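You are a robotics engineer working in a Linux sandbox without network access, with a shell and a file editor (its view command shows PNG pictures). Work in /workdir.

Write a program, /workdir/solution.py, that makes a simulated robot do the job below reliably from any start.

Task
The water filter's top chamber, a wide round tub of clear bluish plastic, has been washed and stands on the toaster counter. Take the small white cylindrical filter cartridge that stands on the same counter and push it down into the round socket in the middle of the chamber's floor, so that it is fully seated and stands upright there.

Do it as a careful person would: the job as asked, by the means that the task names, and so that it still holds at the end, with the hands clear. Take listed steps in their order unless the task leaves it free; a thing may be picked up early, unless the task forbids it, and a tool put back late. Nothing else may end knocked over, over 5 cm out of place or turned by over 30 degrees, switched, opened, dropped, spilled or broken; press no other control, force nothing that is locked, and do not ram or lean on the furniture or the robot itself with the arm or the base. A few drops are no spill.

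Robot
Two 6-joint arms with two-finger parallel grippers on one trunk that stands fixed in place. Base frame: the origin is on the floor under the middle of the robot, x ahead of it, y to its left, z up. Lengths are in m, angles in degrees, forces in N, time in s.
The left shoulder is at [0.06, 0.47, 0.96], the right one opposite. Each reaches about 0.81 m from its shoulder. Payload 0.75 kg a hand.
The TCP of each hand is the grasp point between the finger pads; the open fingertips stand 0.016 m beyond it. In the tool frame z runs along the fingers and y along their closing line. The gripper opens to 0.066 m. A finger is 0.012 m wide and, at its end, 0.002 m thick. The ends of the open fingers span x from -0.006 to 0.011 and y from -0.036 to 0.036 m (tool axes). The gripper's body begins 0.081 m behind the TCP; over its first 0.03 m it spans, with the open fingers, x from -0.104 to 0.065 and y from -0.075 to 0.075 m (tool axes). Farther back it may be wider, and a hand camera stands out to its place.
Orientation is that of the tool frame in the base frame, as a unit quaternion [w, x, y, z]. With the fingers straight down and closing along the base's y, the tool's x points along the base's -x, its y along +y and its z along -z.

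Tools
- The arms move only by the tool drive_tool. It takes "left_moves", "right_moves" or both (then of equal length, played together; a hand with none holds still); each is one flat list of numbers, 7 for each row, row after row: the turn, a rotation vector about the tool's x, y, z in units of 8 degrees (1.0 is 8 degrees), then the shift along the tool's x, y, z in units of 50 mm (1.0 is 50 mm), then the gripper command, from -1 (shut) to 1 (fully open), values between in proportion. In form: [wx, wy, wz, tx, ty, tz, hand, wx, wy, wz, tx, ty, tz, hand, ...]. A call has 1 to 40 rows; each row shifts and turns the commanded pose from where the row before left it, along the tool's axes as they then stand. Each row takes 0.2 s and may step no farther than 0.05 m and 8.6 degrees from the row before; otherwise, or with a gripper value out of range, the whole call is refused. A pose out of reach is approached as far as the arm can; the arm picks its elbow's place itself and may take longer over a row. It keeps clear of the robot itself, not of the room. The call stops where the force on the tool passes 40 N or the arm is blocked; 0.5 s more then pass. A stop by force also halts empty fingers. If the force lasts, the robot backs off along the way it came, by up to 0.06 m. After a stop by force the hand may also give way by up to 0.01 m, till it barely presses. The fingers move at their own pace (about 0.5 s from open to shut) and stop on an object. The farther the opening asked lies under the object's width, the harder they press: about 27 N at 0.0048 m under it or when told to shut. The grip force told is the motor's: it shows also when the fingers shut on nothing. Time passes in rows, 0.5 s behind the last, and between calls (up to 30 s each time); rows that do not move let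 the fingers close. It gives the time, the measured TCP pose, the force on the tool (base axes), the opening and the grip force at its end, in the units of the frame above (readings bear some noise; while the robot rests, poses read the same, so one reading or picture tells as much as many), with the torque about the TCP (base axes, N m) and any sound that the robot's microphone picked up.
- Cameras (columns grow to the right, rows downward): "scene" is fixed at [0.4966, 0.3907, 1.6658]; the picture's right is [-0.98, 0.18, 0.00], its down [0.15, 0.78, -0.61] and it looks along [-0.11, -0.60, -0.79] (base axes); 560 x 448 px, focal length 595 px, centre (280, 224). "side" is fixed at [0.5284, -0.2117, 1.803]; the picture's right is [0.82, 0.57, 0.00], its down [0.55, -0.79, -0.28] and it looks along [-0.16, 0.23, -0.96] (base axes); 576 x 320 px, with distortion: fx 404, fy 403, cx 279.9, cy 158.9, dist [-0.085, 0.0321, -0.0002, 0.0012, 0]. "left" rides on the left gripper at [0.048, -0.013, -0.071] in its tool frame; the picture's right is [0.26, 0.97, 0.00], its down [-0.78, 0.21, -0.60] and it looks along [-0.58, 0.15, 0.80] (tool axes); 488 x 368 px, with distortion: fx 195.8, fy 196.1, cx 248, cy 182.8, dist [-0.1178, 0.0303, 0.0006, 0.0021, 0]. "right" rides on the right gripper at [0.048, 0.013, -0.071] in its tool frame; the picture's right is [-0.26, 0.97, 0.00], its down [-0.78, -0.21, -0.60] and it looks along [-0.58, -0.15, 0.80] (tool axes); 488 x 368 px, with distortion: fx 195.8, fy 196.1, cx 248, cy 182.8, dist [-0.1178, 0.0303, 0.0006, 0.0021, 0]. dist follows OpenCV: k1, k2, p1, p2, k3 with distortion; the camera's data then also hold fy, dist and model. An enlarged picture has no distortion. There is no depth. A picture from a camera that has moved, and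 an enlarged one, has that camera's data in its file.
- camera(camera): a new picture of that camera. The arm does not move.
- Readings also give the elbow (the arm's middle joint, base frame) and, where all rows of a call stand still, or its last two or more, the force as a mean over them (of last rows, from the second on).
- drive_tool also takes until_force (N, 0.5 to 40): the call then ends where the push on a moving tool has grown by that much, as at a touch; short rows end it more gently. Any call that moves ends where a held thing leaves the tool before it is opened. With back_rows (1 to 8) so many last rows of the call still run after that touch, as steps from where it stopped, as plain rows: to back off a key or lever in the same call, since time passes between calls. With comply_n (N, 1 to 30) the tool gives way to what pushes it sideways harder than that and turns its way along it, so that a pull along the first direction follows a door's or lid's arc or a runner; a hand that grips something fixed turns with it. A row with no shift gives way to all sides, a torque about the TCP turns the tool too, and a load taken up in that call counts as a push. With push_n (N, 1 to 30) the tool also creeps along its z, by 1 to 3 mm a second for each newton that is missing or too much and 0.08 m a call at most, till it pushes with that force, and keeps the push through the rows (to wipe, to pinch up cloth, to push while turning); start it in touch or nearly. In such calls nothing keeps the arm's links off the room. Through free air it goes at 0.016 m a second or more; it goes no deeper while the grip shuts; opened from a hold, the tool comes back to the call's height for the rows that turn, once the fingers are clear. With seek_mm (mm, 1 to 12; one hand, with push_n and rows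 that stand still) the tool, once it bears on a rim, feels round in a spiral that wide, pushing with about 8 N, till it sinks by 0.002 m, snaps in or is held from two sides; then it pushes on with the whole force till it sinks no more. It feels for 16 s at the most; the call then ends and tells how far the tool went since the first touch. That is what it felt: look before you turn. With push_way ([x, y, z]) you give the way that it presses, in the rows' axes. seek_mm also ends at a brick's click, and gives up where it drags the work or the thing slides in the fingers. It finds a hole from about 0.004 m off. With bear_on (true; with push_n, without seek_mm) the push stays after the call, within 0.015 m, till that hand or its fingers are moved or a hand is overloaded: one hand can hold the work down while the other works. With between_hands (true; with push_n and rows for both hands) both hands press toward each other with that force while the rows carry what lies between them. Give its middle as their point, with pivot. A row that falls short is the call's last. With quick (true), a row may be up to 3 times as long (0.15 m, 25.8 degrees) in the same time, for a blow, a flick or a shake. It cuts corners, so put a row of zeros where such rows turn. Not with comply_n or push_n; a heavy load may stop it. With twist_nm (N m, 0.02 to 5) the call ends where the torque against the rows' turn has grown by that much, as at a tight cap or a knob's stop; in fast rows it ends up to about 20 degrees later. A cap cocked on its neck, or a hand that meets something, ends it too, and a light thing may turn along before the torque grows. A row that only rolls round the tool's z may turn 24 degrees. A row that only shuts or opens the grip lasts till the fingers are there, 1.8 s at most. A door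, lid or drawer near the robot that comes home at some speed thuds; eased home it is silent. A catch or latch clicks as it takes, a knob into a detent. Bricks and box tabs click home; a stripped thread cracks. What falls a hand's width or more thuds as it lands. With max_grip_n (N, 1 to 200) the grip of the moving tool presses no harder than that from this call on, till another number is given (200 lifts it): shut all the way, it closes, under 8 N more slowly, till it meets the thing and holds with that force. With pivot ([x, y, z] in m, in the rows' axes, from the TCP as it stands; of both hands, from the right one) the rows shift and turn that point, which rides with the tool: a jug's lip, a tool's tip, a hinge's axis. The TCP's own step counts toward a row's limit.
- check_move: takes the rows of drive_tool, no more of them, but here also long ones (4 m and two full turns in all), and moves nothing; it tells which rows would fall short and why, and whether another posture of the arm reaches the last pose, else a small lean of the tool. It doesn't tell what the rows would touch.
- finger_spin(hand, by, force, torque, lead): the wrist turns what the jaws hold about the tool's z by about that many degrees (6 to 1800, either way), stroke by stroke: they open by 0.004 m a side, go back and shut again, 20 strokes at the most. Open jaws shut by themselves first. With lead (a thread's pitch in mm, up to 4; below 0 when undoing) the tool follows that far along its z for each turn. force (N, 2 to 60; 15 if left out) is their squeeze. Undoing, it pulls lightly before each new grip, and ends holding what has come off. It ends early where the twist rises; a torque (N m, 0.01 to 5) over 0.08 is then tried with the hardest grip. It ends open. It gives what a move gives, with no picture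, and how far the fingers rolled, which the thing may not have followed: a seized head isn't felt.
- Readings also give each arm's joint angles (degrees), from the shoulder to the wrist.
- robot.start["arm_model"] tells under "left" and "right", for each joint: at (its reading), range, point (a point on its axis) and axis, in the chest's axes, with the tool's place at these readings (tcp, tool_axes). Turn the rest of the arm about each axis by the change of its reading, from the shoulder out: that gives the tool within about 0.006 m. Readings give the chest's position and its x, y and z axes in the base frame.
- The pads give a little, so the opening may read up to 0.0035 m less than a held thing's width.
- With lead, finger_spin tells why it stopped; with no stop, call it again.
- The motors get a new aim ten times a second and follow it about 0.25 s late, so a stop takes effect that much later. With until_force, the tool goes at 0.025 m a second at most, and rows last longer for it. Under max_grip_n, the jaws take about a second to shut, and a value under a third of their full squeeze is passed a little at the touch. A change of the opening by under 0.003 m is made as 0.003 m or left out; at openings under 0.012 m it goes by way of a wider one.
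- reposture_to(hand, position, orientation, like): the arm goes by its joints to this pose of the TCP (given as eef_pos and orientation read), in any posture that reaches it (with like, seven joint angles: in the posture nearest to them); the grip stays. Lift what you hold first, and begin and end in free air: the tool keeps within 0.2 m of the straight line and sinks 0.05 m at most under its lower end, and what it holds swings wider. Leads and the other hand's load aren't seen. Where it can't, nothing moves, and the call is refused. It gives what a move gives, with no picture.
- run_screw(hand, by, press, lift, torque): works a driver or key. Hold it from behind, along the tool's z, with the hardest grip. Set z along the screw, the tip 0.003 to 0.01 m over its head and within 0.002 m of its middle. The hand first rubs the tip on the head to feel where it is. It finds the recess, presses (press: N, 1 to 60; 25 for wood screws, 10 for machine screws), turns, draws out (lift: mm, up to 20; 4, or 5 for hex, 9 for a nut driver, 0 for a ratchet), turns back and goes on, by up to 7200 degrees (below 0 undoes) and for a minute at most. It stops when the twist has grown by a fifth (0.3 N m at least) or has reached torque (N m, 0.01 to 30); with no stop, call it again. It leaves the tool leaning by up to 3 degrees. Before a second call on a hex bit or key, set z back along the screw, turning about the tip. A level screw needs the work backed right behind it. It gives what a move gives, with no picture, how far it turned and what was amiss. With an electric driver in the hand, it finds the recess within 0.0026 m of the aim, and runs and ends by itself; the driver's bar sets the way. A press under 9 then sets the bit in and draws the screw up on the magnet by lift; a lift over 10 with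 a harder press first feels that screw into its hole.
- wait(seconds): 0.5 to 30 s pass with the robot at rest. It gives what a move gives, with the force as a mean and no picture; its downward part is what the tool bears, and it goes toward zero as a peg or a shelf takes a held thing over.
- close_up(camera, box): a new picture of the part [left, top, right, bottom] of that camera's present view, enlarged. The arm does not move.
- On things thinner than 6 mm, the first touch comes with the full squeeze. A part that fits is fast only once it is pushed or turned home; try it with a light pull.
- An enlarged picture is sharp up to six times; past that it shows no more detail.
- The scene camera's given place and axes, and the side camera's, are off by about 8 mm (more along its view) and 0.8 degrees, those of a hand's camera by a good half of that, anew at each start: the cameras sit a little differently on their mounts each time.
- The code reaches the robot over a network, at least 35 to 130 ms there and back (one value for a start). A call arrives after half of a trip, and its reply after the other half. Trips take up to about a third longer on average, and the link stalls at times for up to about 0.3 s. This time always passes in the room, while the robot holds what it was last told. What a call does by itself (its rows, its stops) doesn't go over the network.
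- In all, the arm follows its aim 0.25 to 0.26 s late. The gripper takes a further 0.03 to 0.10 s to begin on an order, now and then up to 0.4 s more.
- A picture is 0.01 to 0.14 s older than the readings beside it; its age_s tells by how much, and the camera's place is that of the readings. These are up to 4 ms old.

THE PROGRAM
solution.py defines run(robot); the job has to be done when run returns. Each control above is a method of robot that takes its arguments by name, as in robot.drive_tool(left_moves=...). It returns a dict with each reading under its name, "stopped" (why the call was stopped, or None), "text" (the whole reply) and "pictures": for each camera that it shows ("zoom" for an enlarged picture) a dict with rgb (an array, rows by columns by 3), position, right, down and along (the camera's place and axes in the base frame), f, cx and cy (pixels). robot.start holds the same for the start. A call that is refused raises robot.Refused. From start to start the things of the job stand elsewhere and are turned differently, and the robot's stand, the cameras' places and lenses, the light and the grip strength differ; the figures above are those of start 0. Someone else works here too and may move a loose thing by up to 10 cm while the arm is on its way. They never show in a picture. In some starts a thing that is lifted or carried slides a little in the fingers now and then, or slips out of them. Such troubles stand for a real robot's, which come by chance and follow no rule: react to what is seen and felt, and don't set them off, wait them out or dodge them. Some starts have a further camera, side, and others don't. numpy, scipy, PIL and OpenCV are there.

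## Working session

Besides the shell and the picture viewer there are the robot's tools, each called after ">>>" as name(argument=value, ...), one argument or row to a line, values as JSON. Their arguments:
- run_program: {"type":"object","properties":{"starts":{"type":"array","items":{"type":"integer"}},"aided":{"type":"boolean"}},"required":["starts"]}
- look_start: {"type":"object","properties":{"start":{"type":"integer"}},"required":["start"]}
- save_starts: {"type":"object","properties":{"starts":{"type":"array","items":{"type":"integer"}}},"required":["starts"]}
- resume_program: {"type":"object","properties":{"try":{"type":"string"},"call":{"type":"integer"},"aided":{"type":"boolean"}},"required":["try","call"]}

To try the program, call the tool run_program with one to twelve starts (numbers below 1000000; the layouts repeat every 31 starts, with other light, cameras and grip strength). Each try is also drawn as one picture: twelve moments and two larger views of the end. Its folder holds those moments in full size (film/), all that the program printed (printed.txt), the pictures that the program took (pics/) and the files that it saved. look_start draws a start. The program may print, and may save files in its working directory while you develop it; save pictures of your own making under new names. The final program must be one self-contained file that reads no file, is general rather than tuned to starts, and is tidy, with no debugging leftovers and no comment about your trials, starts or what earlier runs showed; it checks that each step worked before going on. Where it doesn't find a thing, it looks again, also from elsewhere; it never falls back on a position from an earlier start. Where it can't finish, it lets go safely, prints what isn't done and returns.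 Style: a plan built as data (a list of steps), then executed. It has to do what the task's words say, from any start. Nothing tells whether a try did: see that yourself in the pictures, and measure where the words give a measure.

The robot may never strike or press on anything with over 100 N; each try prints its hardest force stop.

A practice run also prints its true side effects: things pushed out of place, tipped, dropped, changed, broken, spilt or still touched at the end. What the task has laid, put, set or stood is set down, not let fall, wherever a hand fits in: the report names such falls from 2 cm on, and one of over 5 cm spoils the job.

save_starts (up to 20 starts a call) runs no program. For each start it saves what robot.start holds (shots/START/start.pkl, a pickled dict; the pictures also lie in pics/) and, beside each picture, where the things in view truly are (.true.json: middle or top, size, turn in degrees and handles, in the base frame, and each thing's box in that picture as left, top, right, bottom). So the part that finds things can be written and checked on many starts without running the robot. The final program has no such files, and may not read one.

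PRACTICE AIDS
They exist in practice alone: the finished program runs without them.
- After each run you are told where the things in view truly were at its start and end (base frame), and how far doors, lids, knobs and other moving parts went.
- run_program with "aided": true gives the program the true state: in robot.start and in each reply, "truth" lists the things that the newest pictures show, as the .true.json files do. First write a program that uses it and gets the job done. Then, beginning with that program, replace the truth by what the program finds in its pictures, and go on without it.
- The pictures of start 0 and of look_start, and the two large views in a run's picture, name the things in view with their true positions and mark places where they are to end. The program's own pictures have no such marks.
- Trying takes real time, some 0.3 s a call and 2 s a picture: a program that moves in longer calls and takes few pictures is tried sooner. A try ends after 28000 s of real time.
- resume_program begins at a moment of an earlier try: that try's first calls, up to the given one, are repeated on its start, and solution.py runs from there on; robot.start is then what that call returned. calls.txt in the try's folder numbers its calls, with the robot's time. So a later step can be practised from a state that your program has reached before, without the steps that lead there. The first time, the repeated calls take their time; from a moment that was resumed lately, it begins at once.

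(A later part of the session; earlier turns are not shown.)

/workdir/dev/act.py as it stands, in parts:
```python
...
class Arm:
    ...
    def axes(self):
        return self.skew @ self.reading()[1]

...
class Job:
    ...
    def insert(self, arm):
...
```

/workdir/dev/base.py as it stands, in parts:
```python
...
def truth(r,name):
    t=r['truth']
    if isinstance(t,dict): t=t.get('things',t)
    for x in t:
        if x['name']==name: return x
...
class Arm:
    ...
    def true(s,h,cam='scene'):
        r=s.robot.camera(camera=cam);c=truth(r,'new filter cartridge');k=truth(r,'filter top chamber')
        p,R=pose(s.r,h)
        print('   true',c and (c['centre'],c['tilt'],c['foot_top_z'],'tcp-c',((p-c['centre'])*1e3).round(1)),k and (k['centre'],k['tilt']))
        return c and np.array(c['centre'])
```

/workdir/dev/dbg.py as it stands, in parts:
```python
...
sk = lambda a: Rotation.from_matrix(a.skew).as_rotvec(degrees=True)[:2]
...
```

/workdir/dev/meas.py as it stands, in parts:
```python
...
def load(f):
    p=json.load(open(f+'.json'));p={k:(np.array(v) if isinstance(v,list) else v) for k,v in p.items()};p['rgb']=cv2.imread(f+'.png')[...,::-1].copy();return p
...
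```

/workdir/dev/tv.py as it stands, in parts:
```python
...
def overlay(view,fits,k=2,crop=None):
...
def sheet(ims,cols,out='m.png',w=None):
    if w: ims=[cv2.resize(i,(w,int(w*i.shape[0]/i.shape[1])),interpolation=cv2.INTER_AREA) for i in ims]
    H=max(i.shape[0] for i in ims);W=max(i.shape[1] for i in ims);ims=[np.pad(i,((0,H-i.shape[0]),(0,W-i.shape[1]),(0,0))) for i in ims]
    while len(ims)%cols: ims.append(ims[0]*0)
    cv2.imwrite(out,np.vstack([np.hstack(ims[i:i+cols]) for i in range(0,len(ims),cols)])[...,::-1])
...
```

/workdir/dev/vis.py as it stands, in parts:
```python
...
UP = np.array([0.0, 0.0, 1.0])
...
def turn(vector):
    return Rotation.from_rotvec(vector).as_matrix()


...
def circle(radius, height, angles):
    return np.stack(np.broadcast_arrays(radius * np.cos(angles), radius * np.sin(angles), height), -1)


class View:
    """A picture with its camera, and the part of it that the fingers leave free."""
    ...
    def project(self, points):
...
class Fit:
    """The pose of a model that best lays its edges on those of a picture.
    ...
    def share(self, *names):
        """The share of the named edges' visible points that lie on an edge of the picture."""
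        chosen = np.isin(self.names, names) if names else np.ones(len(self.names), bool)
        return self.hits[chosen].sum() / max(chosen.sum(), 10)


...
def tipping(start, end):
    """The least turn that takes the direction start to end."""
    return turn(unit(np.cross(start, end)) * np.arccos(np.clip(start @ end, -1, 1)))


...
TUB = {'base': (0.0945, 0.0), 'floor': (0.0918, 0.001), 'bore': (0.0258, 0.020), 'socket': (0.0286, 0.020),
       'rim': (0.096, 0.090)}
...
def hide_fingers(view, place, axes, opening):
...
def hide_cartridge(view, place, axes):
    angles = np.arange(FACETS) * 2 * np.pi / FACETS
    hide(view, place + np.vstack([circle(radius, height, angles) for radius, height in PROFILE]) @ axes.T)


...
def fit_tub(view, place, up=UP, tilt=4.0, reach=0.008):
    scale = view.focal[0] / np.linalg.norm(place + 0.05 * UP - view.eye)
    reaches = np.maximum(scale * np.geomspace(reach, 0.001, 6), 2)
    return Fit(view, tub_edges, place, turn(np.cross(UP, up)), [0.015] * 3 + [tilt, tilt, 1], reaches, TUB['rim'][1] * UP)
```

```bash
cd /workdir; for s in 0 1 10; do echo "=== $s"; sed -n '/== done carry_over/,$p' runs/015_start$s/log.txt | cut -c1-230; done
```

```text
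=== 0
== done carry_over t 43.7
  drive r n9 t46.5 [ 472.4   13.5 1076. ] [12.7 54.8 -0.4] D524 F [-13.2, -16.9, -7.6] w41.3 q [ -23.   32. -148.]   
held h34.8 [ 0.7 -0.9  1. ] lean 54.6 roll 0.4 fo1.00 se0.90 sh0.57 ne1.00 kn0.90 si0.95 all0.90 TRUE c [ 485.   16. 1066.] tilt 1 c-k [-75. -44. 119.]
track foot [-78.2 -46.3 119.9] tub [554.8  61.6 920.9] [-4.4 -1.1] gap 54.0 ri0.99 fl0.96 all0.98 TRUE c [ 485.   16. 1066.] tilt 1 c-k [-75. -44. 119.]
  drive r n6 t48.6 [ 509.4   31.9 1068.4] [13.5 54.8 -0.3] D556 F [-16.6, -21.4, -7.7] w41.3 q [ -21.   36. -150.]   
held h34.6 [ 0.3 -0.7  0.5] lean 54.7 roll 0.4 fo1.00 se0.73 sh0.54 ne0.90 kn0.90 si1.00 all0.87 TRUE c [ 521.   34. 1058.] tilt 1 c-k [-39. -26. 111.]
track foot [-40.7 -25.3 113.4] tub [554.3  59.3 919.9] [-5.  -0.3] gap 58.0 ri1.00 fl0.87 all0.97 TRUE c [ 521.   34. 1058.] tilt 1 c-k [-39. -26. 111.]
  drive r n7 t50.9 [ 528.9   42.3 1023.3] [13.3 53.8 -0.8] D559 F [-16.0, -19.7, -3.8] w41.3 q [ -23.   32. -148.]   
held h34.8 [ 0.5 -0.5  0.7] lean 54.7 roll 0.6 fo1.00 se0.82 sh0.54 ne0.89 kn0.76 si0.90 all0.82 TRUE c [ 540.   45. 1013.] tilt 1 c-k [-20. -15.  66.]
track foot [-21.8 -15.2  67.7] tub [554.8  59.7 920.3] [-4.6 -0.4] gap 17.0 ri1.00 fl0.86 all0.95 TRUE c [ 540.   45. 1013.] tilt 1 c-k [-20. -15.  66.]
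  drive r n5 t52.9 [547.1  55.4 996.8] [12.7 55.  -0.3] D570 F [-18.7, -22.8, -4.3] w41.3 q [ -23.   30. -148.]   
held h35.0 [ 0.5 -0.5  0.7] lean 54.6 roll 0.4 fo1.00 se0.82 sh0.62 ne0.90 kn0.86 si1.00 all0.88 TRUE c [558.  58. 986.] tilt 1 c-k [-2. -2. 39.]
track foot [-3.1 -1.5 40.4] tub [554.4  59.5 920.9] [-4.5 -0. ] gap 10.3 ri0.92 fl0.88 so0.90 bo1.00 all0.91 TRUE c [558.  59. 986.] tilt 1 c-k [-2. -1. 39.]
  drive r n4 t54.6 [550.8  56.3 989.8] [13.1 55.2 -0.2] D571 F [-15.9, -21.0, 3.2] w41.3 q [ -25.   30. -146.]   
held h34.5 [ 0.5 -0.5  0.6] lean 54.7 roll 0.5 fo1.00 se0.73 sh0.62 ne0.90 kn0.90 si1.00 all0.88 TRUE c [561.  59. 980.] tilt 0 c-k [ 0. -2. 33.]
track foot [-0.  -1.8 34. ] tub [555.4  60.9 920.9] [-4.3 -0. ] gap 3.7 ri0.82 fl0.66 so1.00 bo1.00 all0.81 TRUE c [561.  59. 980.] tilt 0 c-k [ 0. -2. 33.]
  drive r n2 t56.1 [551.9  58.9 987. ] [13.2 55.5 -0.4] D573 F [-17.5, -23.5, 1.7] w41.3 q [ -26.   30. -146.]   
held h34.6 [ 0.6 -0.5  0.8] lean 54.7 roll 0.4 fo1.00 se0.80 sh0.54 ne0.95 kn0.88 si0.95 all0.87 TRUE c [562.  62. 977.] tilt 0 c-k [-2. -1. 30.]
  drive r n2 t57.7 [553.3  59.7 991.9] [13.2 56.2 -0.3] D574 F [-2.8, -3.5, 6.8] w63.1 q [ -26.   29. -146.]   
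  drive r n7 t59.7 [ 551.    56.3 1025.3] [13.2 54.4 -0.7] D584 F [-17.4, -20.5, -7.0] w66.0 q [ -21.   38. -152.]   
  drive r n3 t60.9 [ 552.4   57.  1047.1] [13.4 56.1 -0.3] D587 F [-15.3, -21.6, -7.4] w66.0 q [ -20.   39. -152.]   
  drive r n6 t62.7 [ 519.3   34.8 1083.5] [13.9 55.4 -0.8] D567 F [19.0, 22.6, 5.1] w66.0 q [ -22.   39. -150.]   
  drive r n2 t63.7 [ 516.4   31.6 1098. ] [13.9 56.2 -0.4] D567 F [17.4, 22.2, 5.7] w66.0 q [ -22.   39. -150.]   
== done release t 63.7
see_tub [556.9  62.4 922. ] [-3.8 -0.7] ri1.00 fl0.80 so0.47 bo0.53 all0.77 TRUE [563.  61. 955.]
see_cart [551.8  59.2 934.9] [-3.9  0. ] fo0.50 se0.88 sh1.00 ne0.83 kn0.88 si0.91 all0.84 TRUE c [561.  59. 955.] tilt 0 c-k [-2. -2.  8.]
== done verify t 63.7
  drive r n14 t67.7 [ 285.4 -451.6 1180.1] [23.5 56.5  1.9] D346 F [3.8, 3.6, 1.0] w66.0 q [ -46.   76. -118.]   
=== 1
== done carry_over t 56.1
  drive r n9 t59.0 [ 478.3  -38.1 1070.2] [13.  45.8 -0.3] D536 F [-15.4, -17.8, -9.3] w41.9 q [ -19.   51. -157.]   
held h44.3 [ 0.  -1.2  0. ] lean 45.1 roll 0.2 fo0.50 se1.00 sh1.00 ne0.89 kn0.90 si0.94 all0.90 TRUE c [ 478.  -27. 1063.] tilt 0 c-k [-82. -37. 116.]
track foot [-82.5 -41.7 117.3] tub [567.    5.7 907.3] [ 3.9 -0.9] gap 59.3 ri1.00 fl0.92 so0.80 bo0.70 all0.96 TRUE c [ 479.  -27. 1063.] tilt 0 c-k [-81. -37. 116.]
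  drive r n6 t61.1 [ 519.7  -19.8 1064.9] [13.2 44.8 -0.4] D575 F [-20.2, -22.5, -11.9] w41.9 q [ -16.   58. -160.]   
held h44.4 [ 0.  -0.9 -0. ] lean 45.1 roll 0.4 fo0.50 se0.92 sh0.94 ne0.96 kn0.93 si1.00 all0.91 TRUE c [ 520.  -10. 1058.] tilt 1 c-k [-40. -20. 111.]
track foot [-40.7 -21.6 113.1] tub [565.3   3.7 905.9] [ 3.7 -0.6] gap 73.4 ri1.00 fl0.75 all0.91 TRUE c [ 520.  -10. 1058.] tilt 1 c-k [-40. -20. 111.]
  drive r n6 t63.5 [ 539.2  -10.9 1025.8] [13.1 45.1  0. ] D575 F [2.2, 4.4, 5.2] w41.9 q [ -17.   53. -159.]   
held h44.5 [ 0.2 -1.   0.2] lean 45.1 roll 0.3 fo0.50 se1.00 sh1.00 ne0.81 kn0.93 si0.94 all0.89 TRUE c [ 540.   -1. 1018.] tilt 1 c-k [-20. -11.  71.]
track foot [-21.6 -11.3  73.6] tub [566.    2.2 906.3] [ 3.4 -0.8] gap 42.5 ri0.98 fl0.90 all0.94 TRUE c [ 540.   -1. 1018.] tilt 1 c-k [-20. -11.  71.]
  drive r n5 t65.6 [553.9  -5.8 985.8] [12.9 44.5 -0.4] D577 F [-17.6, -18.7, -3.3] w41.9 q [ -17.   51. -158.]   
held h44.2 [ 0.  -1.3  0. ] lean 45.3 roll 0.0 fo0.40 se1.00 sh1.00 ne0.81 kn0.93 si0.94 all0.88 TRUE c [555.   4. 979.] tilt 1 c-k [-5. -6. 32.]
track foot [-7.4 -6.3 34.1] tub [566.9   1.6 906.2] [ 3.3 -1.4] gap 22.4 ri0.73 fl0.90 all0.83 TRUE c [555.   4. 979.] tilt 1 c-k [-5. -6. 32.]
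  drive r n3 t67.2 [562.9   1.3 978.4] [13.3 45.6  0.1] D584 F [-23.9, -25.2, -6.7] w41.9 q [ -17.   51. -158.]   
held h44.1 [ 0.2 -1.   0.2] lean 45.2 roll 0.3 fo0.30 se0.77 sh1.00 ne0.85 kn0.98 si0.88 all0.86 TRUE c [563.  11. 972.] tilt 2 c-k [ 3.  1. 25.]
  drive r n2 t68.9 [563.3   1.9 979.5] [13.3 45.9  0.1] D584 F [-5.9, -4.0, 1.4] w65.9 q [ -17.   51. -158.]   
  drive r n7 t71.0 [ 565.5    2.1 1038.3] [13.3 46.4  0.3] D603 F [-16.3, -17.8, -5.1] w65.9 q [ -14.   65. -162.]   
  drive r n6 t72.8 [ 530.6  -17.4 1066.3] [14.2 44.2 -0.5] D587 F [23.1, 24.6, 8.5] w65.9 q [ -16.   63. -160.]   
  drive r n2 t73.8 [ 524.2  -23.3 1088.6] [14.1 45.4  0.1] D585 F [23.0, 26.9, 11.1] w65.9 q [ -16.   63. -160.]   
== done release t 73.8
see_tub [565.    3.9 906.2] [ 4.2 -0.8] ri1.00 fl0.78 so0.53 bo0.56 all0.79 TRUE [560.  10. 955.]
see_cart [562.6   1.5 920.2] [3.7 0.2] fo1.00 se0.85 sh0.62 ne0.69 kn0.90 si0.90 all0.83 TRUE c [561.  10. 955.] tilt 0 c-k [1. 0. 8.]
== done verify t 73.8
  drive r n13 t77.8 [ 288.2 -449.8 1193.3] [24.4 45.1  2.3] D389 F [5.0, 4.9, 9.3] w65.9 q [ -38.   84. -129.]   
=== 10
== done carry_over t 38.2
  drive r n9 t40.9 [ 478.   -42.  1092.5] [12.8 46.3 -0.1] D528 F [-11.4, -15.0, -7.9] w41.8 q [ -13.   45. -158.]   
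held h43.6 [ 1.7 -0.7  1.6] lean 44.7 roll 0.7 se0.93 sh0.94 ne0.69 kn0.86 si1.00 all0.85 TRUE c [ 483.  -38. 1080.] tilt 2 c-k [-77. -48. 133.]
track foot [-80.4 -46.8 133.9] tub [562.7   6.9 913.7] [-3.6 -1.9] gap 75.5 ri1.00 fl0.83 all0.93 TRUE c [ 483.  -38. 1080.] tilt 2 c-k [-77. -48. 133.]
  drive r n7 t43.0 [ 517.7  -19.3 1070.8] [13.  44.6 -0.5] D563 F [-15.9, -17.1, -8.6] w41.8 q [ -11.   51. -159.]   
held h43.6 [ 1.7 -0.7  1.7] lean 44.8 roll 0.6 se0.93 sh1.00 ne0.88 kn0.86 si1.00 all0.91 TRUE c [ 523.  -16. 1058.] tilt 1 c-k [-37. -26. 111.]
track foot [-40.4 -25.3 112.4] tub [560.7   7.1 913.3] [-3.6 -1.5] gap 73.6 ri1.00 fl0.83 all0.92 TRUE c [ 523.  -16. 1058.] tilt 1 c-k [-37. -26. 111.]
  drive r n6 t45.0 [ 535.3   -7.3 1027.1] [13.2 44.1 -1. ] D566 F [-15.1, -16.9, -4.5] w41.4 q [ -13.   47. -158.]   
held h42.8 [ 1.7 -0.5  1.6] lean 43.7 roll 0.3 se1.00 sh1.00 ne0.96 kn0.93 si1.00 all0.96 TRUE c [ 540.   -4. 1015.] tilt 0 c-k [-20. -14.  68.]
track foot [-22.2 -13.6  69.7] tub [561.3   7.2 913.1] [-3.7 -1.7] gap 37.1 ri0.90 fl0.89 all0.89 TRUE c [ 540.   -4. 1015.] tilt 0 c-k [-20. -14.  68.]
  drive r n5 t46.7 [554.5   4.2 997.5] [13.3 44.2 -0.3] D575 F [-18.6, -19.0, -5.3] w41.4 q [ -12.   46. -158.]   
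held h42.6 [ 2.  -0.3  1.9] lean 43.6 roll 0.4 se0.85 sh0.94 ne0.96 kn0.98 si1.00 all0.95 TRUE c [558.   8. 985.] tilt 1 c-k [-2. -2. 38.]
track foot [-4.8 -0.7 40.1] tub [563.2   6.  913.4] [-4.2 -2.8] gap 31.3 ri0.81 fl0.86 all0.84 TRUE c [558.   8. 985.] tilt 1 c-k [-2. -2. 38.]
  drive r n4 t48.2 [561.8   6.2 986. ] [13.  44.1 -0.3] D580 F [-20.5, -20.3, -5.4] w41.4 q [ -10.   47. -159.]   
held h42.6 [ 1.8 -0.6  1.7] lean 43.8 roll 0.3 se0.46 sh1.00 ne0.92 kn0.93 si1.00 all0.89 TRUE c [565.  10. 974.] tilt 2 c-k [ 5.  0. 27.]
  drive r n2 t49.5 [561.9   6.1 987.4] [13.1 43.9 -0.3] D581 F [-19.1, -19.3, -5.1] w65.4 q [ -10.   48. -159.]   
  drive r n7 t51.5 [ 557.4   -0.  1024.8] [13.1 42.5 -0.6] D591 F [-8.1, -7.4, -7.2] w65.4 q [  -8.   56. -161.]   
  drive r n3 t52.6 [ 557.8   -0.1 1037.4] [13.1 43.4 -0.4] D593 F [4.7, 2.3, -3.4] w65.4 q [  -8.   58. -161.]   
  drive r n6 t54.4 [ 521.4  -21.9 1089.5] [13.7 44.2 -0.2] D575 F [18.4, 18.6, 5.8] w65.4 q [  -9.   56. -160.]   
== done release t 54.4
see_tub [560.    9.5 914.2] [-2.8 -1.4] ri1.00 fl0.82 so0.97 bo0.78 all0.90 TRUE [560.  10. 955.]
see_cart False [-2.8 -1.4] fo0.71 se0.15 sh0.06 ne0.37 kn0.33 si0.85 all0.39 TRUE c [505.  38. 935.] tilt 88 c-k [-55.  28. -12.]
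== done verify t 54.4
  drive r n13 t58.0 [ 284.9 -453.2 1177.8] [23.2 44.2  1.8] D382 F [4.5, 2.6, 2.8] w65.4 q [ -28.   80. -134.]   
```

```bash
cd /workdir; ls runs/015_start0 runs/003_start0; for d in runs/*; do echo "$d: $(grep -rhi 'pressed home' $d/*.txt $d/*.json 2>/dev/null | head -2)"; done; cat runs/003_start0/printed.txt | cut -c1-200 | tail -30
```

```text
runs/003_start0:
calls.txt
film
film.png
pics
printed.txt
solution.py

runs/015_start0:
calls.txt
data.pkl
film
film.png
log.txt
pics
printed.txt
solution.py
runs/002_start0: 
runs/003_start0: 
runs/004_start7: 
runs/005_start7: 
runs/006_start7: 
runs/007_start7: 
runs/008_start7: 
runs/009_start7: 
runs/011_start0: 
runs/011_start13: 
runs/011_start2: 
runs/011_start6: 
runs/012_start7: 
runs/013_start7: 
runs/014_start0: 
runs/014_start1: 
runs/014_start2: 
runs/014_start3: 
runs/014_start6: 
runs/014_start7: 
runs/015_start0: 
runs/015_start1: 
runs/015_start10: 
every row is in reach
r t 5.9 [ 0.5774 -0.0509  1.1168] [ -0.13 -88.87  -0.25] F [-15.1, -17.5, -2.3] T [0.03, 0.05, -0.39] w 0.066 0.0 None []
[52.9, 37.4, 0.0, 60.6, -94.6, 53.4, 99.2]
every row is in reach
r t 9.4 [ 0.5794 -0.049   1.1197] [-68.91 -69.05  69.19] F [-11.7, -14.1, -0.7] T [0.05, 0.04, -0.08] w 0.066 0.1 None []
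[52.8, 38.0, 0.0, 59.5, -95.2, 53.3, 9.3]
every row is in reach
r t 12.9 [ 0.5797 -0.0489  1.12  ] [-126.61   -0.72  126.97] F [-1.2, 0.5, 3.0] T [0.13, 0.07, -0.23] w 0.066 0.1 None []
[52.8, 38.0, 0.0, 59.4, -95.4, 53.3, -80.0]
```

View /workdir/runs/015_start0/film.png

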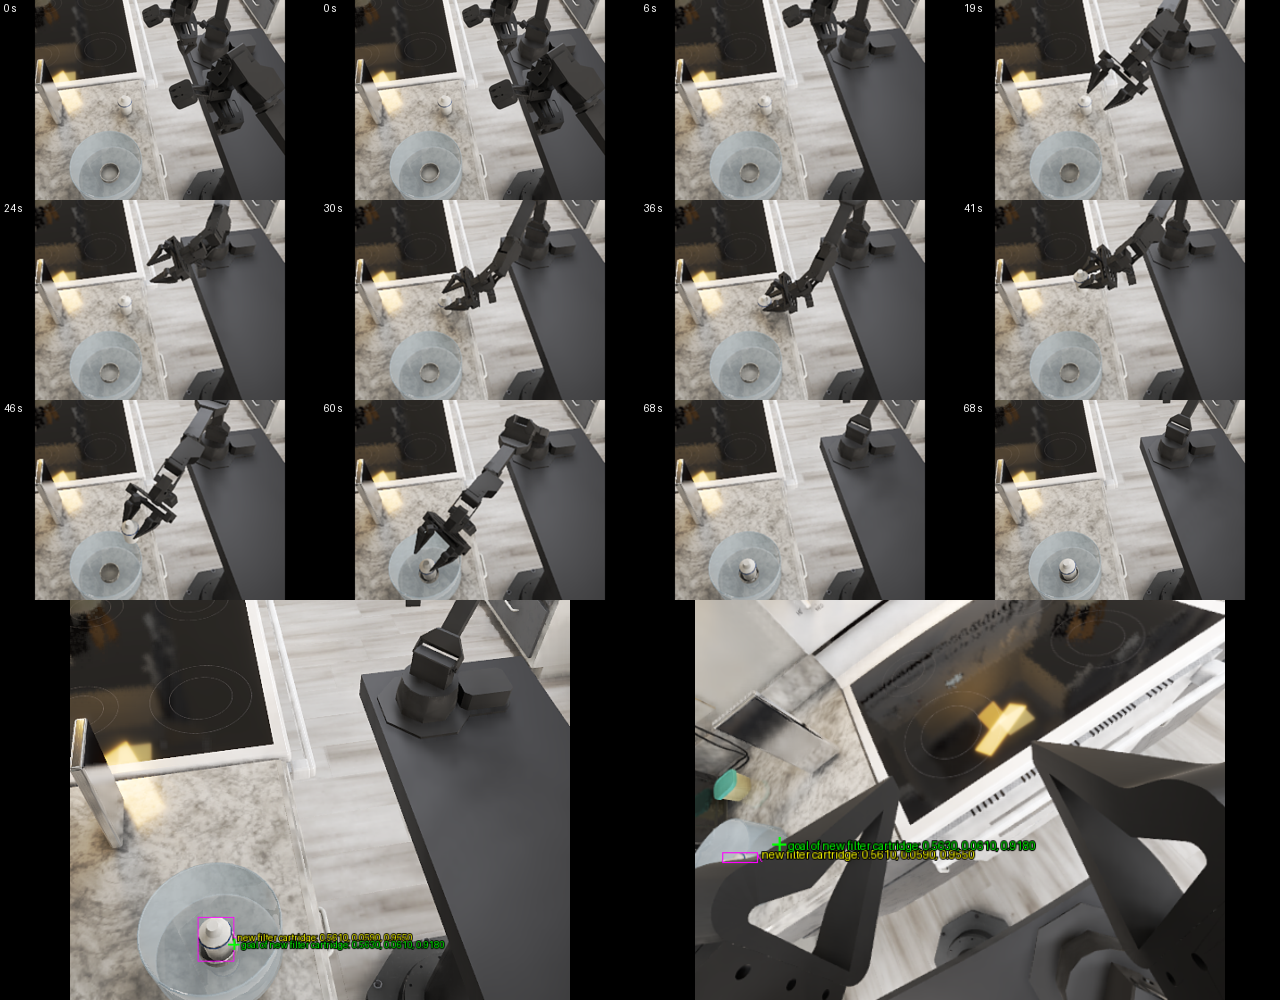

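```bash
cd /workdir; cat > dev/tq.py <<'E'
import sys;sys.path.insert(0,'dev')
from tv import *
def rebuild(d):
    v=View(d['pic']);a=d['arm'];place,axes=a['read'];sk=a['skew']
    v.eye=place+sk@(v.eye-place-axes@a['mount']);v.axes=sk@v.axes
    hide_fingers(v,place,sk@axes,a['w'])
    if a['held'] is not None and not d['box']:
        f,x=a['held'];hide_cartridge(v,place+sk@axes@f,tipping(UP,sk@axes@x))
    return v
if __name__=='__main__':
    ims=[]
    for s in (0,1,10):
        D=pickle.load(open('runs/015_start%d/data.pkl'%s,'rb'))
        L=[d for d in D if d['tag'].endswith('track_tub')]
        for d in L[-2:]:
            v=rebuild(d);f=fit_tub(v,d['tub'],tilt=1.5)
            print(s,{k:round(f.share(k),2) for k in dict.fromkeys(f.names)},{k:int((f.names==k).sum()) for k in dict.fromkeys(f.names)},(f.place-d['tub'])*1e3,np.degrees(f.up[:2]))
            ims.append(overlay(v,[f],1.6))
    sheet(ims,2)
E
python3 dev/tq.py
```

```text
0 {np.str_('rim'): np.float64(0.82), np.str_('floor'): np.float64(0.66), np.str_('socket'): np.float64(1.0), np.str_('bore'): np.float64(1.0)} {np.str_('rim'): 34, np.str_('floor'): 35, np.str_('socket'): 12, np.str_('bore'): 13} [ 1.1  1.1 -0. ] [-0.   0.2]
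0 {np.str_('rim'): np.float64(0.57), np.str_('floor'): np.float64(0.95), np.str_('socket'): np.float64(0.91), np.str_('bore'): np.float64(0.91)} {np.str_('rim'): 30, np.str_('floor'): 37, np.str_('socket'): 11, np.str_('bore'): 11} [ 2.9  2.4 -0.8] [ 0.5 -0.6]
1 {np.str_('rim'): np.float64(0.73), np.str_('floor'): np.float64(0.9)} {np.str_('rim'): 45, np.str_('floor'): 59} [ 0.1 -0.5 -0.2] [ 0.6 -0.1]
1 {np.str_('rim'): np.float64(0.57), np.str_('floor'): np.float64(0.88), np.str_('socket'): np.float64(1.0), np.str_('bore'): np.float64(1.0)} {np.str_('rim'): 30, np.str_('floor'): 57, np.str_('socket'): 10, np.str_('bore'): 10} [ 0.  -0.1  0. ] [-0.1  0.5]
10 {np.str_('rim'): np.float64(0.81), np.str_('floor'): np.float64(0.86)} {np.str_('rim'): 31, np.str_('floor'): 58} [ 0.2 -0.6  0.2] [ 1.2 -0.5]
10 {np.str_('rim'): np.float64(0.62), np.str_('floor'): np.float64(0.86), np.str_('socket'): np.float64(0.9), np.str_('bore'): np.float64(0.4)} {np.str_('rim'): 21, np.str_('floor'): 58, np.str_('socket'): 9, np.str_('bore'): 6} [-1.1  1.1 -0.3] [-1.2  0.7]
```

View /workdir/m.png

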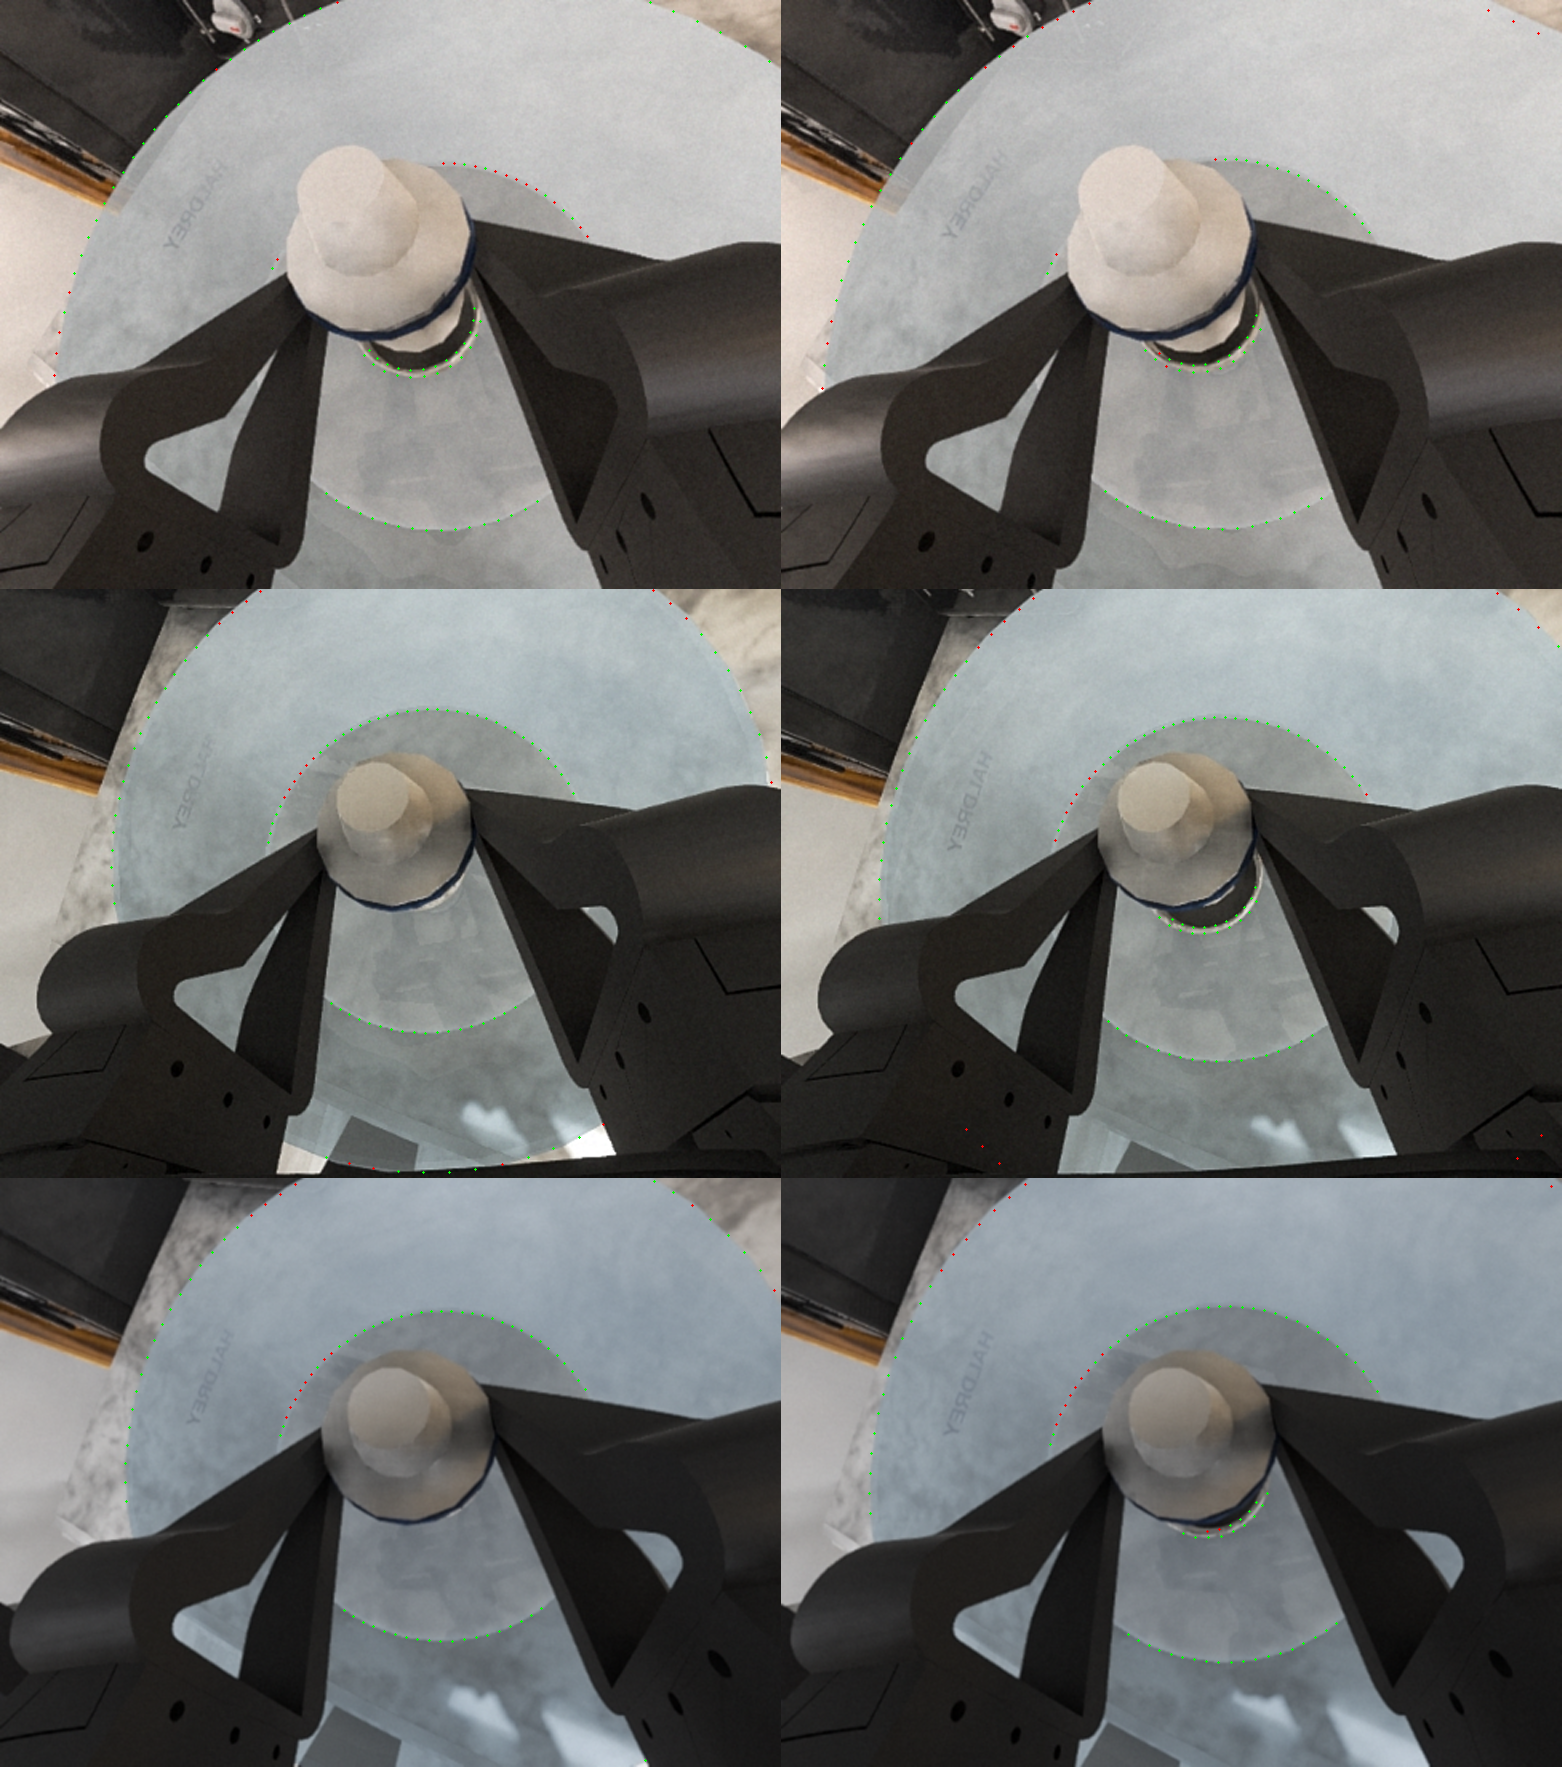

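```bash
cd /workdir; python3 -c "
import json;d=json.load(open('shots/0/pics/000_scene.true.json'));print(json.dumps(d)[:1200])" 2>/dev/null || ls shots/0 shots/0/pics
cat > dev/cal.py <<'E'
import sys;sys.path.insert(0,'dev')
from tq import *
import vis,glob
from scipy.optimize import least_squares
import matplotlib
S=[]
for r in sorted(glob.glob('runs/01[45]_start*/data.pkl')):
    D=pickle.load(open(r,'rb'))
    for d in D:
        if isinstance(d,dict) and d.get('arm') and not d['box']:
            fs=[f for f in d.get('fits',[]) if f[0]=='fit_tub']
            if not fs: continue
            v=rebuild(d);v.free[350:]=0
            f=fit_tub(v,fs[-1][1],fs[-1][2][:,2],reach=0.004)
            f2=Fit(v,tub_edges,f.place,f.axes,[1e-5]*3+[1e-3]*3,[5])
            e,found,n,st,sh,err=f2.debug;k=sh&(st>0.012)
            S.append(dict(r=r,tag=d['tag'],v=v,place=f.place,axes=f.axes,ang=np.arctan2(e.points[k,1],e.points[k,0]),name=e.name[k],found=found[k],n=n[k],d=d))
print(len(S))
names=list(TUB)
def res(s,dims,x):
    R=turn(x[3:])@s['axes'];p=s['place']+x[:3];rh=np.array([dims[names.index(n)] for n in s['name']])
    return np.sum((s['v'].project(p+circle(rh[:,0],rh[:,1],s['ang'])@R.T)-s['found'])*s['n'],1)
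d0=np.array([TUB[n] for n in names])
def dims(z):
    d=d0.copy();d[0]+=z[:2];d[1]+=z[2:4];d[2]+=z[[4,6]];d[3]+=z[[5,6]];return d
def F(z): return np.concatenate([res(s,dims(z[:7]*1e-3),z[7+6*i:13+6*i]*[1e-3,1e-3,1e-3,.01,.01,.01]) for i,s in enumerate(S)]+[z[7:].reshape(-1,6)[:,5]*10,z[:7]*0.05])
o=least_squares(F,np.zeros(7+6*len(S)),loss='soft_l1',f_scale=0.5,max_nfev=25)
np.set_printoptions(precision=2)
print(dict(zip(names,dims(o.x[:7]*1e-3)*1e3)))
import matplotlib;matplotlib.use('Agg');import matplotlib.pyplot as P
fig,ax=P.subplots(3,1,figsize=(14,9))
for i,s in enumerate(S):
    r=res(s,dims(o.x[:7]*1e-3),o.x[7+6*i:13+6*i]*[1e-3,1e-3,1e-3,.01,.01,.01])
    if 'start1/' in s['r']:
        for a,n in zip(ax,('rim','floor','base')):
            k=s['name']==n;a.plot(np.degrees(s['ang'][k]),r[k],'.-')
P.savefig('m.png')
E
python3 dev/cal.py 2>&1 | tail
```

```text
{"time_s": 0.0, "things": [{"name": "new filter cartridge", "centre": [0.488, -0.163, 0.947], "size": [0.044, 0.044, 0.075], "yaw": -91.0, "tilt": 0, "foot_top_z": [0.91, 0.985], "box": [185, 213, 217, 258]}, {"name": "filter cartridge socket", "top": [0.56, 0.06, 0.918], "size": [0.05, 0.05], "yaw": 180.0}, {"name": "filter top chamber", "centre": [0.56, 0.06, 0.955], "size": [0.192, 0.192, 0.09], "yaw": 180.0, "tilt": 0, "foot_top_z": [0.91, 1.0], "box": [77, 293, 241, 448]}]}
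Traceback (most recent call last):
  File "/workdir/dev/cal.py", line 5, in <module>
    import matplotlib
ModuleNotFoundError: No module named 'matplotlib'
```

```bash
cd /workdir; python3 - <<'E'
s=open('dev/cal.py').read()
s=s.replace("import matplotlib\n","")
s=s[:s.index("import matplotlib;")]+'''
im=np.full((900,1440,3),255,np.uint8)
for i,s in enumerate(S):
    r=res(s,dims(o.x[:7]*1e-3),o.x[7+6*i:13+6*i]*[1e-3,1e-3,1e-3,.01,.01,.01])
    if 'start1/' in s['r'] or 'start10/' in s['r']:
        for j,n in enumerate(('rim','floor','base')):
            k=s['name']==n
            for a,b in zip(np.degrees(s['ang'][k])%360,r[k]): cv2.circle(im,(int(a*4),int(150+300*j+b*40)),2,(255,0,0) if 'start1/' in s['r'] else (0,0,255),-1)
cv2.imwrite('m.png',im)
for i,s in enumerate(S):
    d=s['d'];x=o.x[7+6*i:13+6*i]
    if d['tag'].endswith('track_tub'):
        c=truth(d,'new filter cartridge');k=truth(d,'filter top chamber');a=d['arm'];pl,ax=a['read'];R=turn(x[3:]*.01)@s['axes']
        foot=pl+a['skew']@ax@a['held'][0];axis=a['skew']@ax@a['held'][1];T=tipping(R[:,2],UP)
        rel=T@(foot+0.0375*axis-s['place']-x[:3]*1e-3)
        print(s['r'],(rel-(np.array(c['centre'])-k['centre']+0.045*UP))*1e3)
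'''
open('dev/cal.py','w').write(s)
E
time python3 dev/cal.py 2>&1 | tail -30
```

```text
31
{'base': array([94.68,  2.57]), 'floor': array([92.79, -2.32]), 'bore': array([25.1 , 21.08]), 'socket': array([29.19, 21.08]), 'rim': array([96., 90.])}
runs/015_start0/data.pkl [-0.54 -1.39  3.45]
runs/015_start0/data.pkl [-0.28  0.63  3.41]
runs/015_start0/data.pkl [-0.74 -0.41  2.54]
runs/015_start0/data.pkl [-0.13 -0.67  1.94]
runs/015_start0/data.pkl [0.22 0.34 1.59]
runs/015_start0/data.pkl [ 0.21 -0.28  1.99]
runs/015_start1/data.pkl [ 0.34 -4.37  3.59]
runs/015_start1/data.pkl [ 0.42 -1.03  3.4 ]
runs/015_start1/data.pkl [-0.79 -0.46  3.42]
runs/015_start1/data.pkl [-0.22 -1.61  2.19]
runs/015_start1/data.pkl [-1.62 -0.09  1.95]
runs/015_start10/data.pkl [-2.18  1.11  3.02]
runs/015_start10/data.pkl [-2.09  1.19  2.87]
runs/015_start10/data.pkl [-1.76  0.31  2.45]
runs/015_start10/data.pkl [1.76 2.47 2.34]
runs/015_start10/data.pkl [-1.12 -1.45  1.16]
real	0m13.190s
user	0m15.359s
sys	0m0.359s
```

View /workdir/m.png

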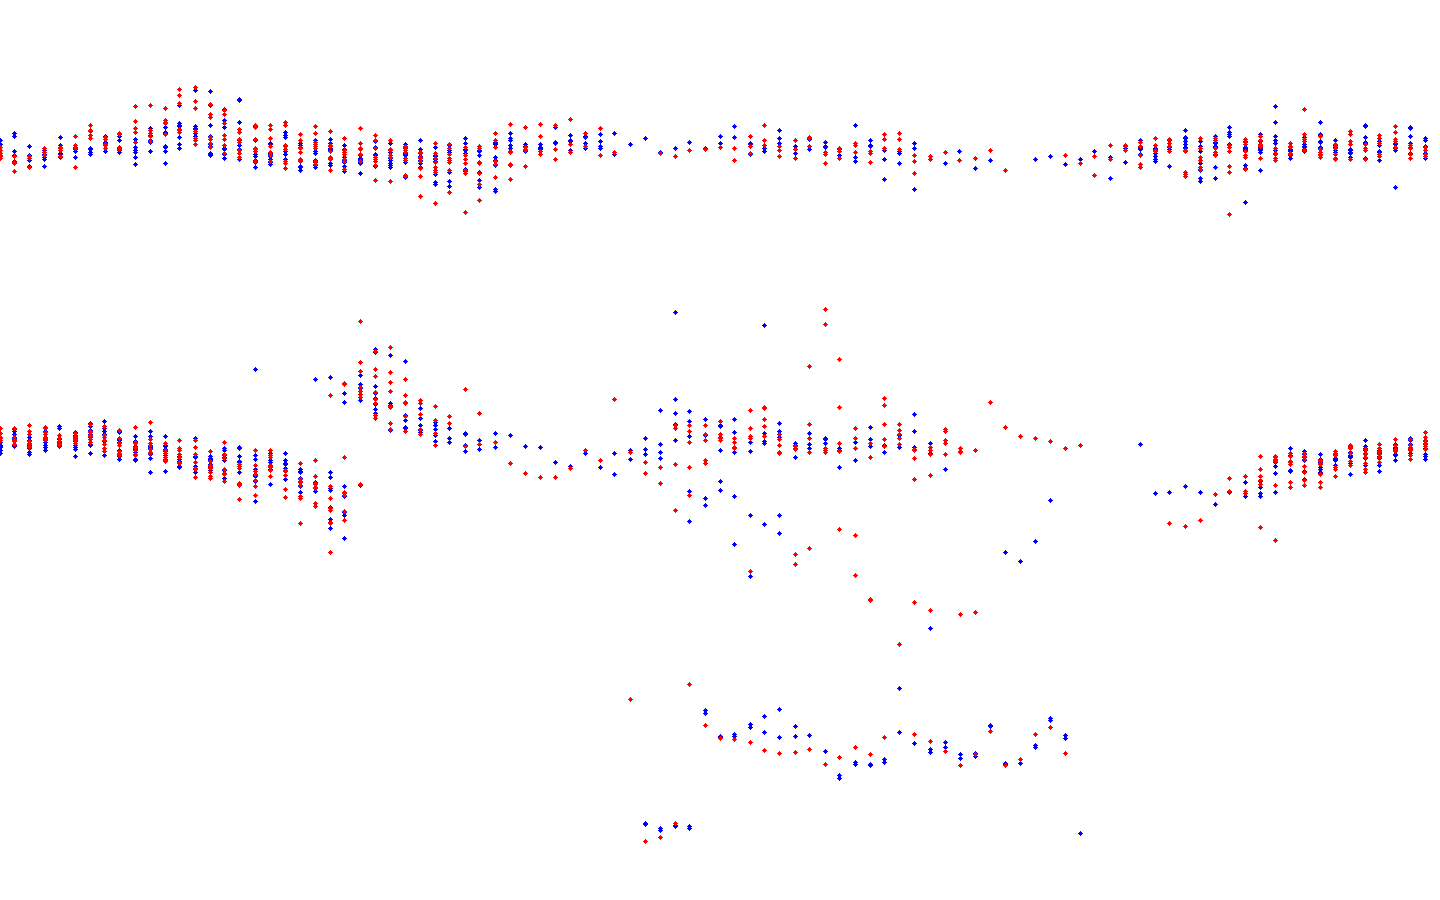

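```bash
cd /workdir; for r in 012_start7 013_start7 014_start7 014_start2 014_start3 014_start6; do echo "== $r"; grep -h '^held' runs/$r/log.txt 2>/dev/null | cut -c1-52 | uniq | awk 'NR%2==1' | head -14; done
```

```text
== 012_start7
== 013_start7
held h41.9 [-0.4 -0.  -0.4] lean 45.0 roll 0.6 fo0.6
held h38.0 [-0.8 -0.1 -0.7] lean 39.1 roll -0.1 se0.
held h47.1 [ 1.7 -1.1  1. ] lean 29.2 roll 0.2 se0.9
held h46.9 [ 1.9 -0.9  1. ] lean 29.3 roll 0.1 se1.0
held h47.5 [ 1.4 -0.7  0.8] lean 29.2 roll -0.1 se0.
held h47.0 [ 1.8 -1.1  1. ] lean 29.3 roll -0.2 se0.
== 014_start7
held h40.8 [-0.4 -0.4 -0.5] lean 47.9 roll 0.7 fo0.9
held h37.8 [-0.4 -0.5 -0.5] lean 47.0 roll 0.3 fo0.6
held h55.4 [ 1.6 -1.   1.2] lean 36.5 roll -0.9 se1.
held h55.5 [ 1.4 -1.   1. ] lean 36.5 roll -1.0 se1.
held h55.1 [ 1.2 -0.7  0.9] lean 36.5 roll -0.9 se0.
held h52.2 [ 1.9 -1.2  1.5] lean 37.9 roll -0.2 se0.
held h52.3 [ 1.7 -0.9  1.4] lean 37.8 roll 0.1 se0.9
held h51.6 [ 1.6 -0.4  1.3] lean 37.8 roll -0.1 se0.
held h51.6 [ 2.  -0.5  1.6] lean 37.8 roll -0.3 se0.
held h52.8 [ 1.8 -0.9  1.4] lean 37.8 roll -0.2 se0.
held h51.6 [ 1.6 -0.6  1.3] lean 37.7 roll -0.0 se1.
held h52.1 [ 1.8 -0.9  1.4] lean 37.8 roll -0.2 se0.
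held h52.4 [ 1.4 -0.8  1.1] lean 37.8 roll -0.0 se1.
held h51.5 [ 1.5 -0.8  1.2] lean 37.7 roll -0.1 se0.
== 014_start2
held h40.2 [ 0.3 -0.8  0.3] lean 47.7 roll 0.8 fo1.0
held h40.0 [ 0.3 -0.9  0.3] lean 47.9 roll 0.8 fo0.9
held h40.5 [ 0.4 -1.   0.4] lean 47.9 roll 0.7 fo0.7
held h40.4 [ 0.3 -0.9  0.3] lean 47.8 roll 0.9 fo0.9
held h40.3 [ 0.2 -0.8  0.2] lean 47.9 roll 0.8 fo0.9
held h40.1 [ 0.4 -0.7  0.5] lean 47.9 roll 0.8 fo0.8
held h40.3 [ 0.3 -1.1  0.4] lean 47.9 roll 0.8 fo0.8
held h39.6 [ 0.4 -0.7  0.5] lean 47.9 roll 0.8 fo0.9
held h39.9 [ 0.3 -0.7  0.3] lean 47.8 roll 0.7 fo0.8
held h40.4 [ 0.3 -1.   0.3] lean 48.0 roll 0.7 fo1.0
held h40.0 [ 0.4 -1.   0.4] lean 47.9 roll 0.7 fo0.9
held h40.3 [ 0.3 -1.2  0.3] lean 48.0 roll 0.5 fo0.9
held h39.2 [ 0.4 -0.8  0.4] lean 47.1 roll 0.8 fo0.7
held h38.9 [ 0.4 -1.1  0.4] lean 47.3 roll 0.9 fo0.6
== 014_start3
held h40.1 [-0.3 -6.2 -0.3] lean 48.6 roll -0.1 fo0.
held h40.0 [-0.1 -5.8 -0.1] lean 48.6 roll 0.1 fo0.3
held h40.5 [ 0.  -6.5  0.1] lean 48.5 roll -0.1 fo0.
held h35.7 [-0.6 -6.1 -0.6] lean 48.1 roll 0.1 fo0.4
held h34.9 [-0.2 -5.5 -0.3] lean 48.3 roll 0.3 fo0.3
held h35.2 [-0.4 -6.2 -0.4] lean 48.2 roll 0.1 fo0.3
held h35.3 [-0.4 -6.  -0.4] lean 48.1 roll 0.1 fo0.2
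held h34.6 [-0.4 -5.9 -0.5] lean 48.1 roll 0.2 fo0.2
held h35.0 [-0.4 -6.2 -0.4] lean 48.1 roll 0.1 fo0.3
held h35.1 [-0.4 -6.3 -0.5] lean 48.0 roll 0.2 fo0.3
held h34.8 [-0.3 -6.1 -0.4] lean 48.1 roll 0.3 fo0.2
held h35.1 [-0.5 -6.1 -0.5] lean 48.2 roll 0.1 fo0.2
held h32.6 [-0.4 -6.2 -0.4] lean 48.0 roll 0.2 fo0.2
held h32.0 [-0.3 -5.8 -0.4] lean 48.1 roll 0.2 fo0.1
== 014_start6
held h39.8 [ 0.1 -0.5  0.1] lean 47.9 roll -0.1 fo0.
held h39.3 [-0.  -0.5 -0.1] lean 47.6 roll 0.1 fo0.3
held h39.5 [ 0.2 -0.2  0.2] lean 47.7 roll 0.1 fo0.3
held h39.8 [-0.  -0.3 -0. ] lean 47.7 roll 0.0 fo0.4
held h39.7 [ 0.  -0.2  0. ] lean 47.9 roll 0.2 fo0.3
held h39.4 [ 0.1 -0.7  0.1] lean 47.8 roll -0.3 fo0.
held h39.6 [ 0.  -0.3  0. ] lean 47.9 roll -0.0 fo0.
held h39.5 [-0.1 -0.4 -0.1] lean 47.8 roll 0.0 fo0.2
held h39.6 [ 0.3 -0.5  0.3] lean 47.9 roll -0.1 fo0.
held h37.5 [-0.  -0.4 -0. ] lean 46.3 roll -0.4 fo0.
held h37.1 [ 0.2 -0.3  0.2] lean 46.4 roll -0.6 fo0.
held h37.5 [ 0.1 -0.5  0.1] lean 46.3 roll -0.6 fo0.
held h37.5 [ 0.1 -0.3  0.1] lean 46.3 roll -0.3 fo0.
held h37.4 [ 0.3 -0.2  0.3] lean 46.3 roll -0.4 fo0.
```

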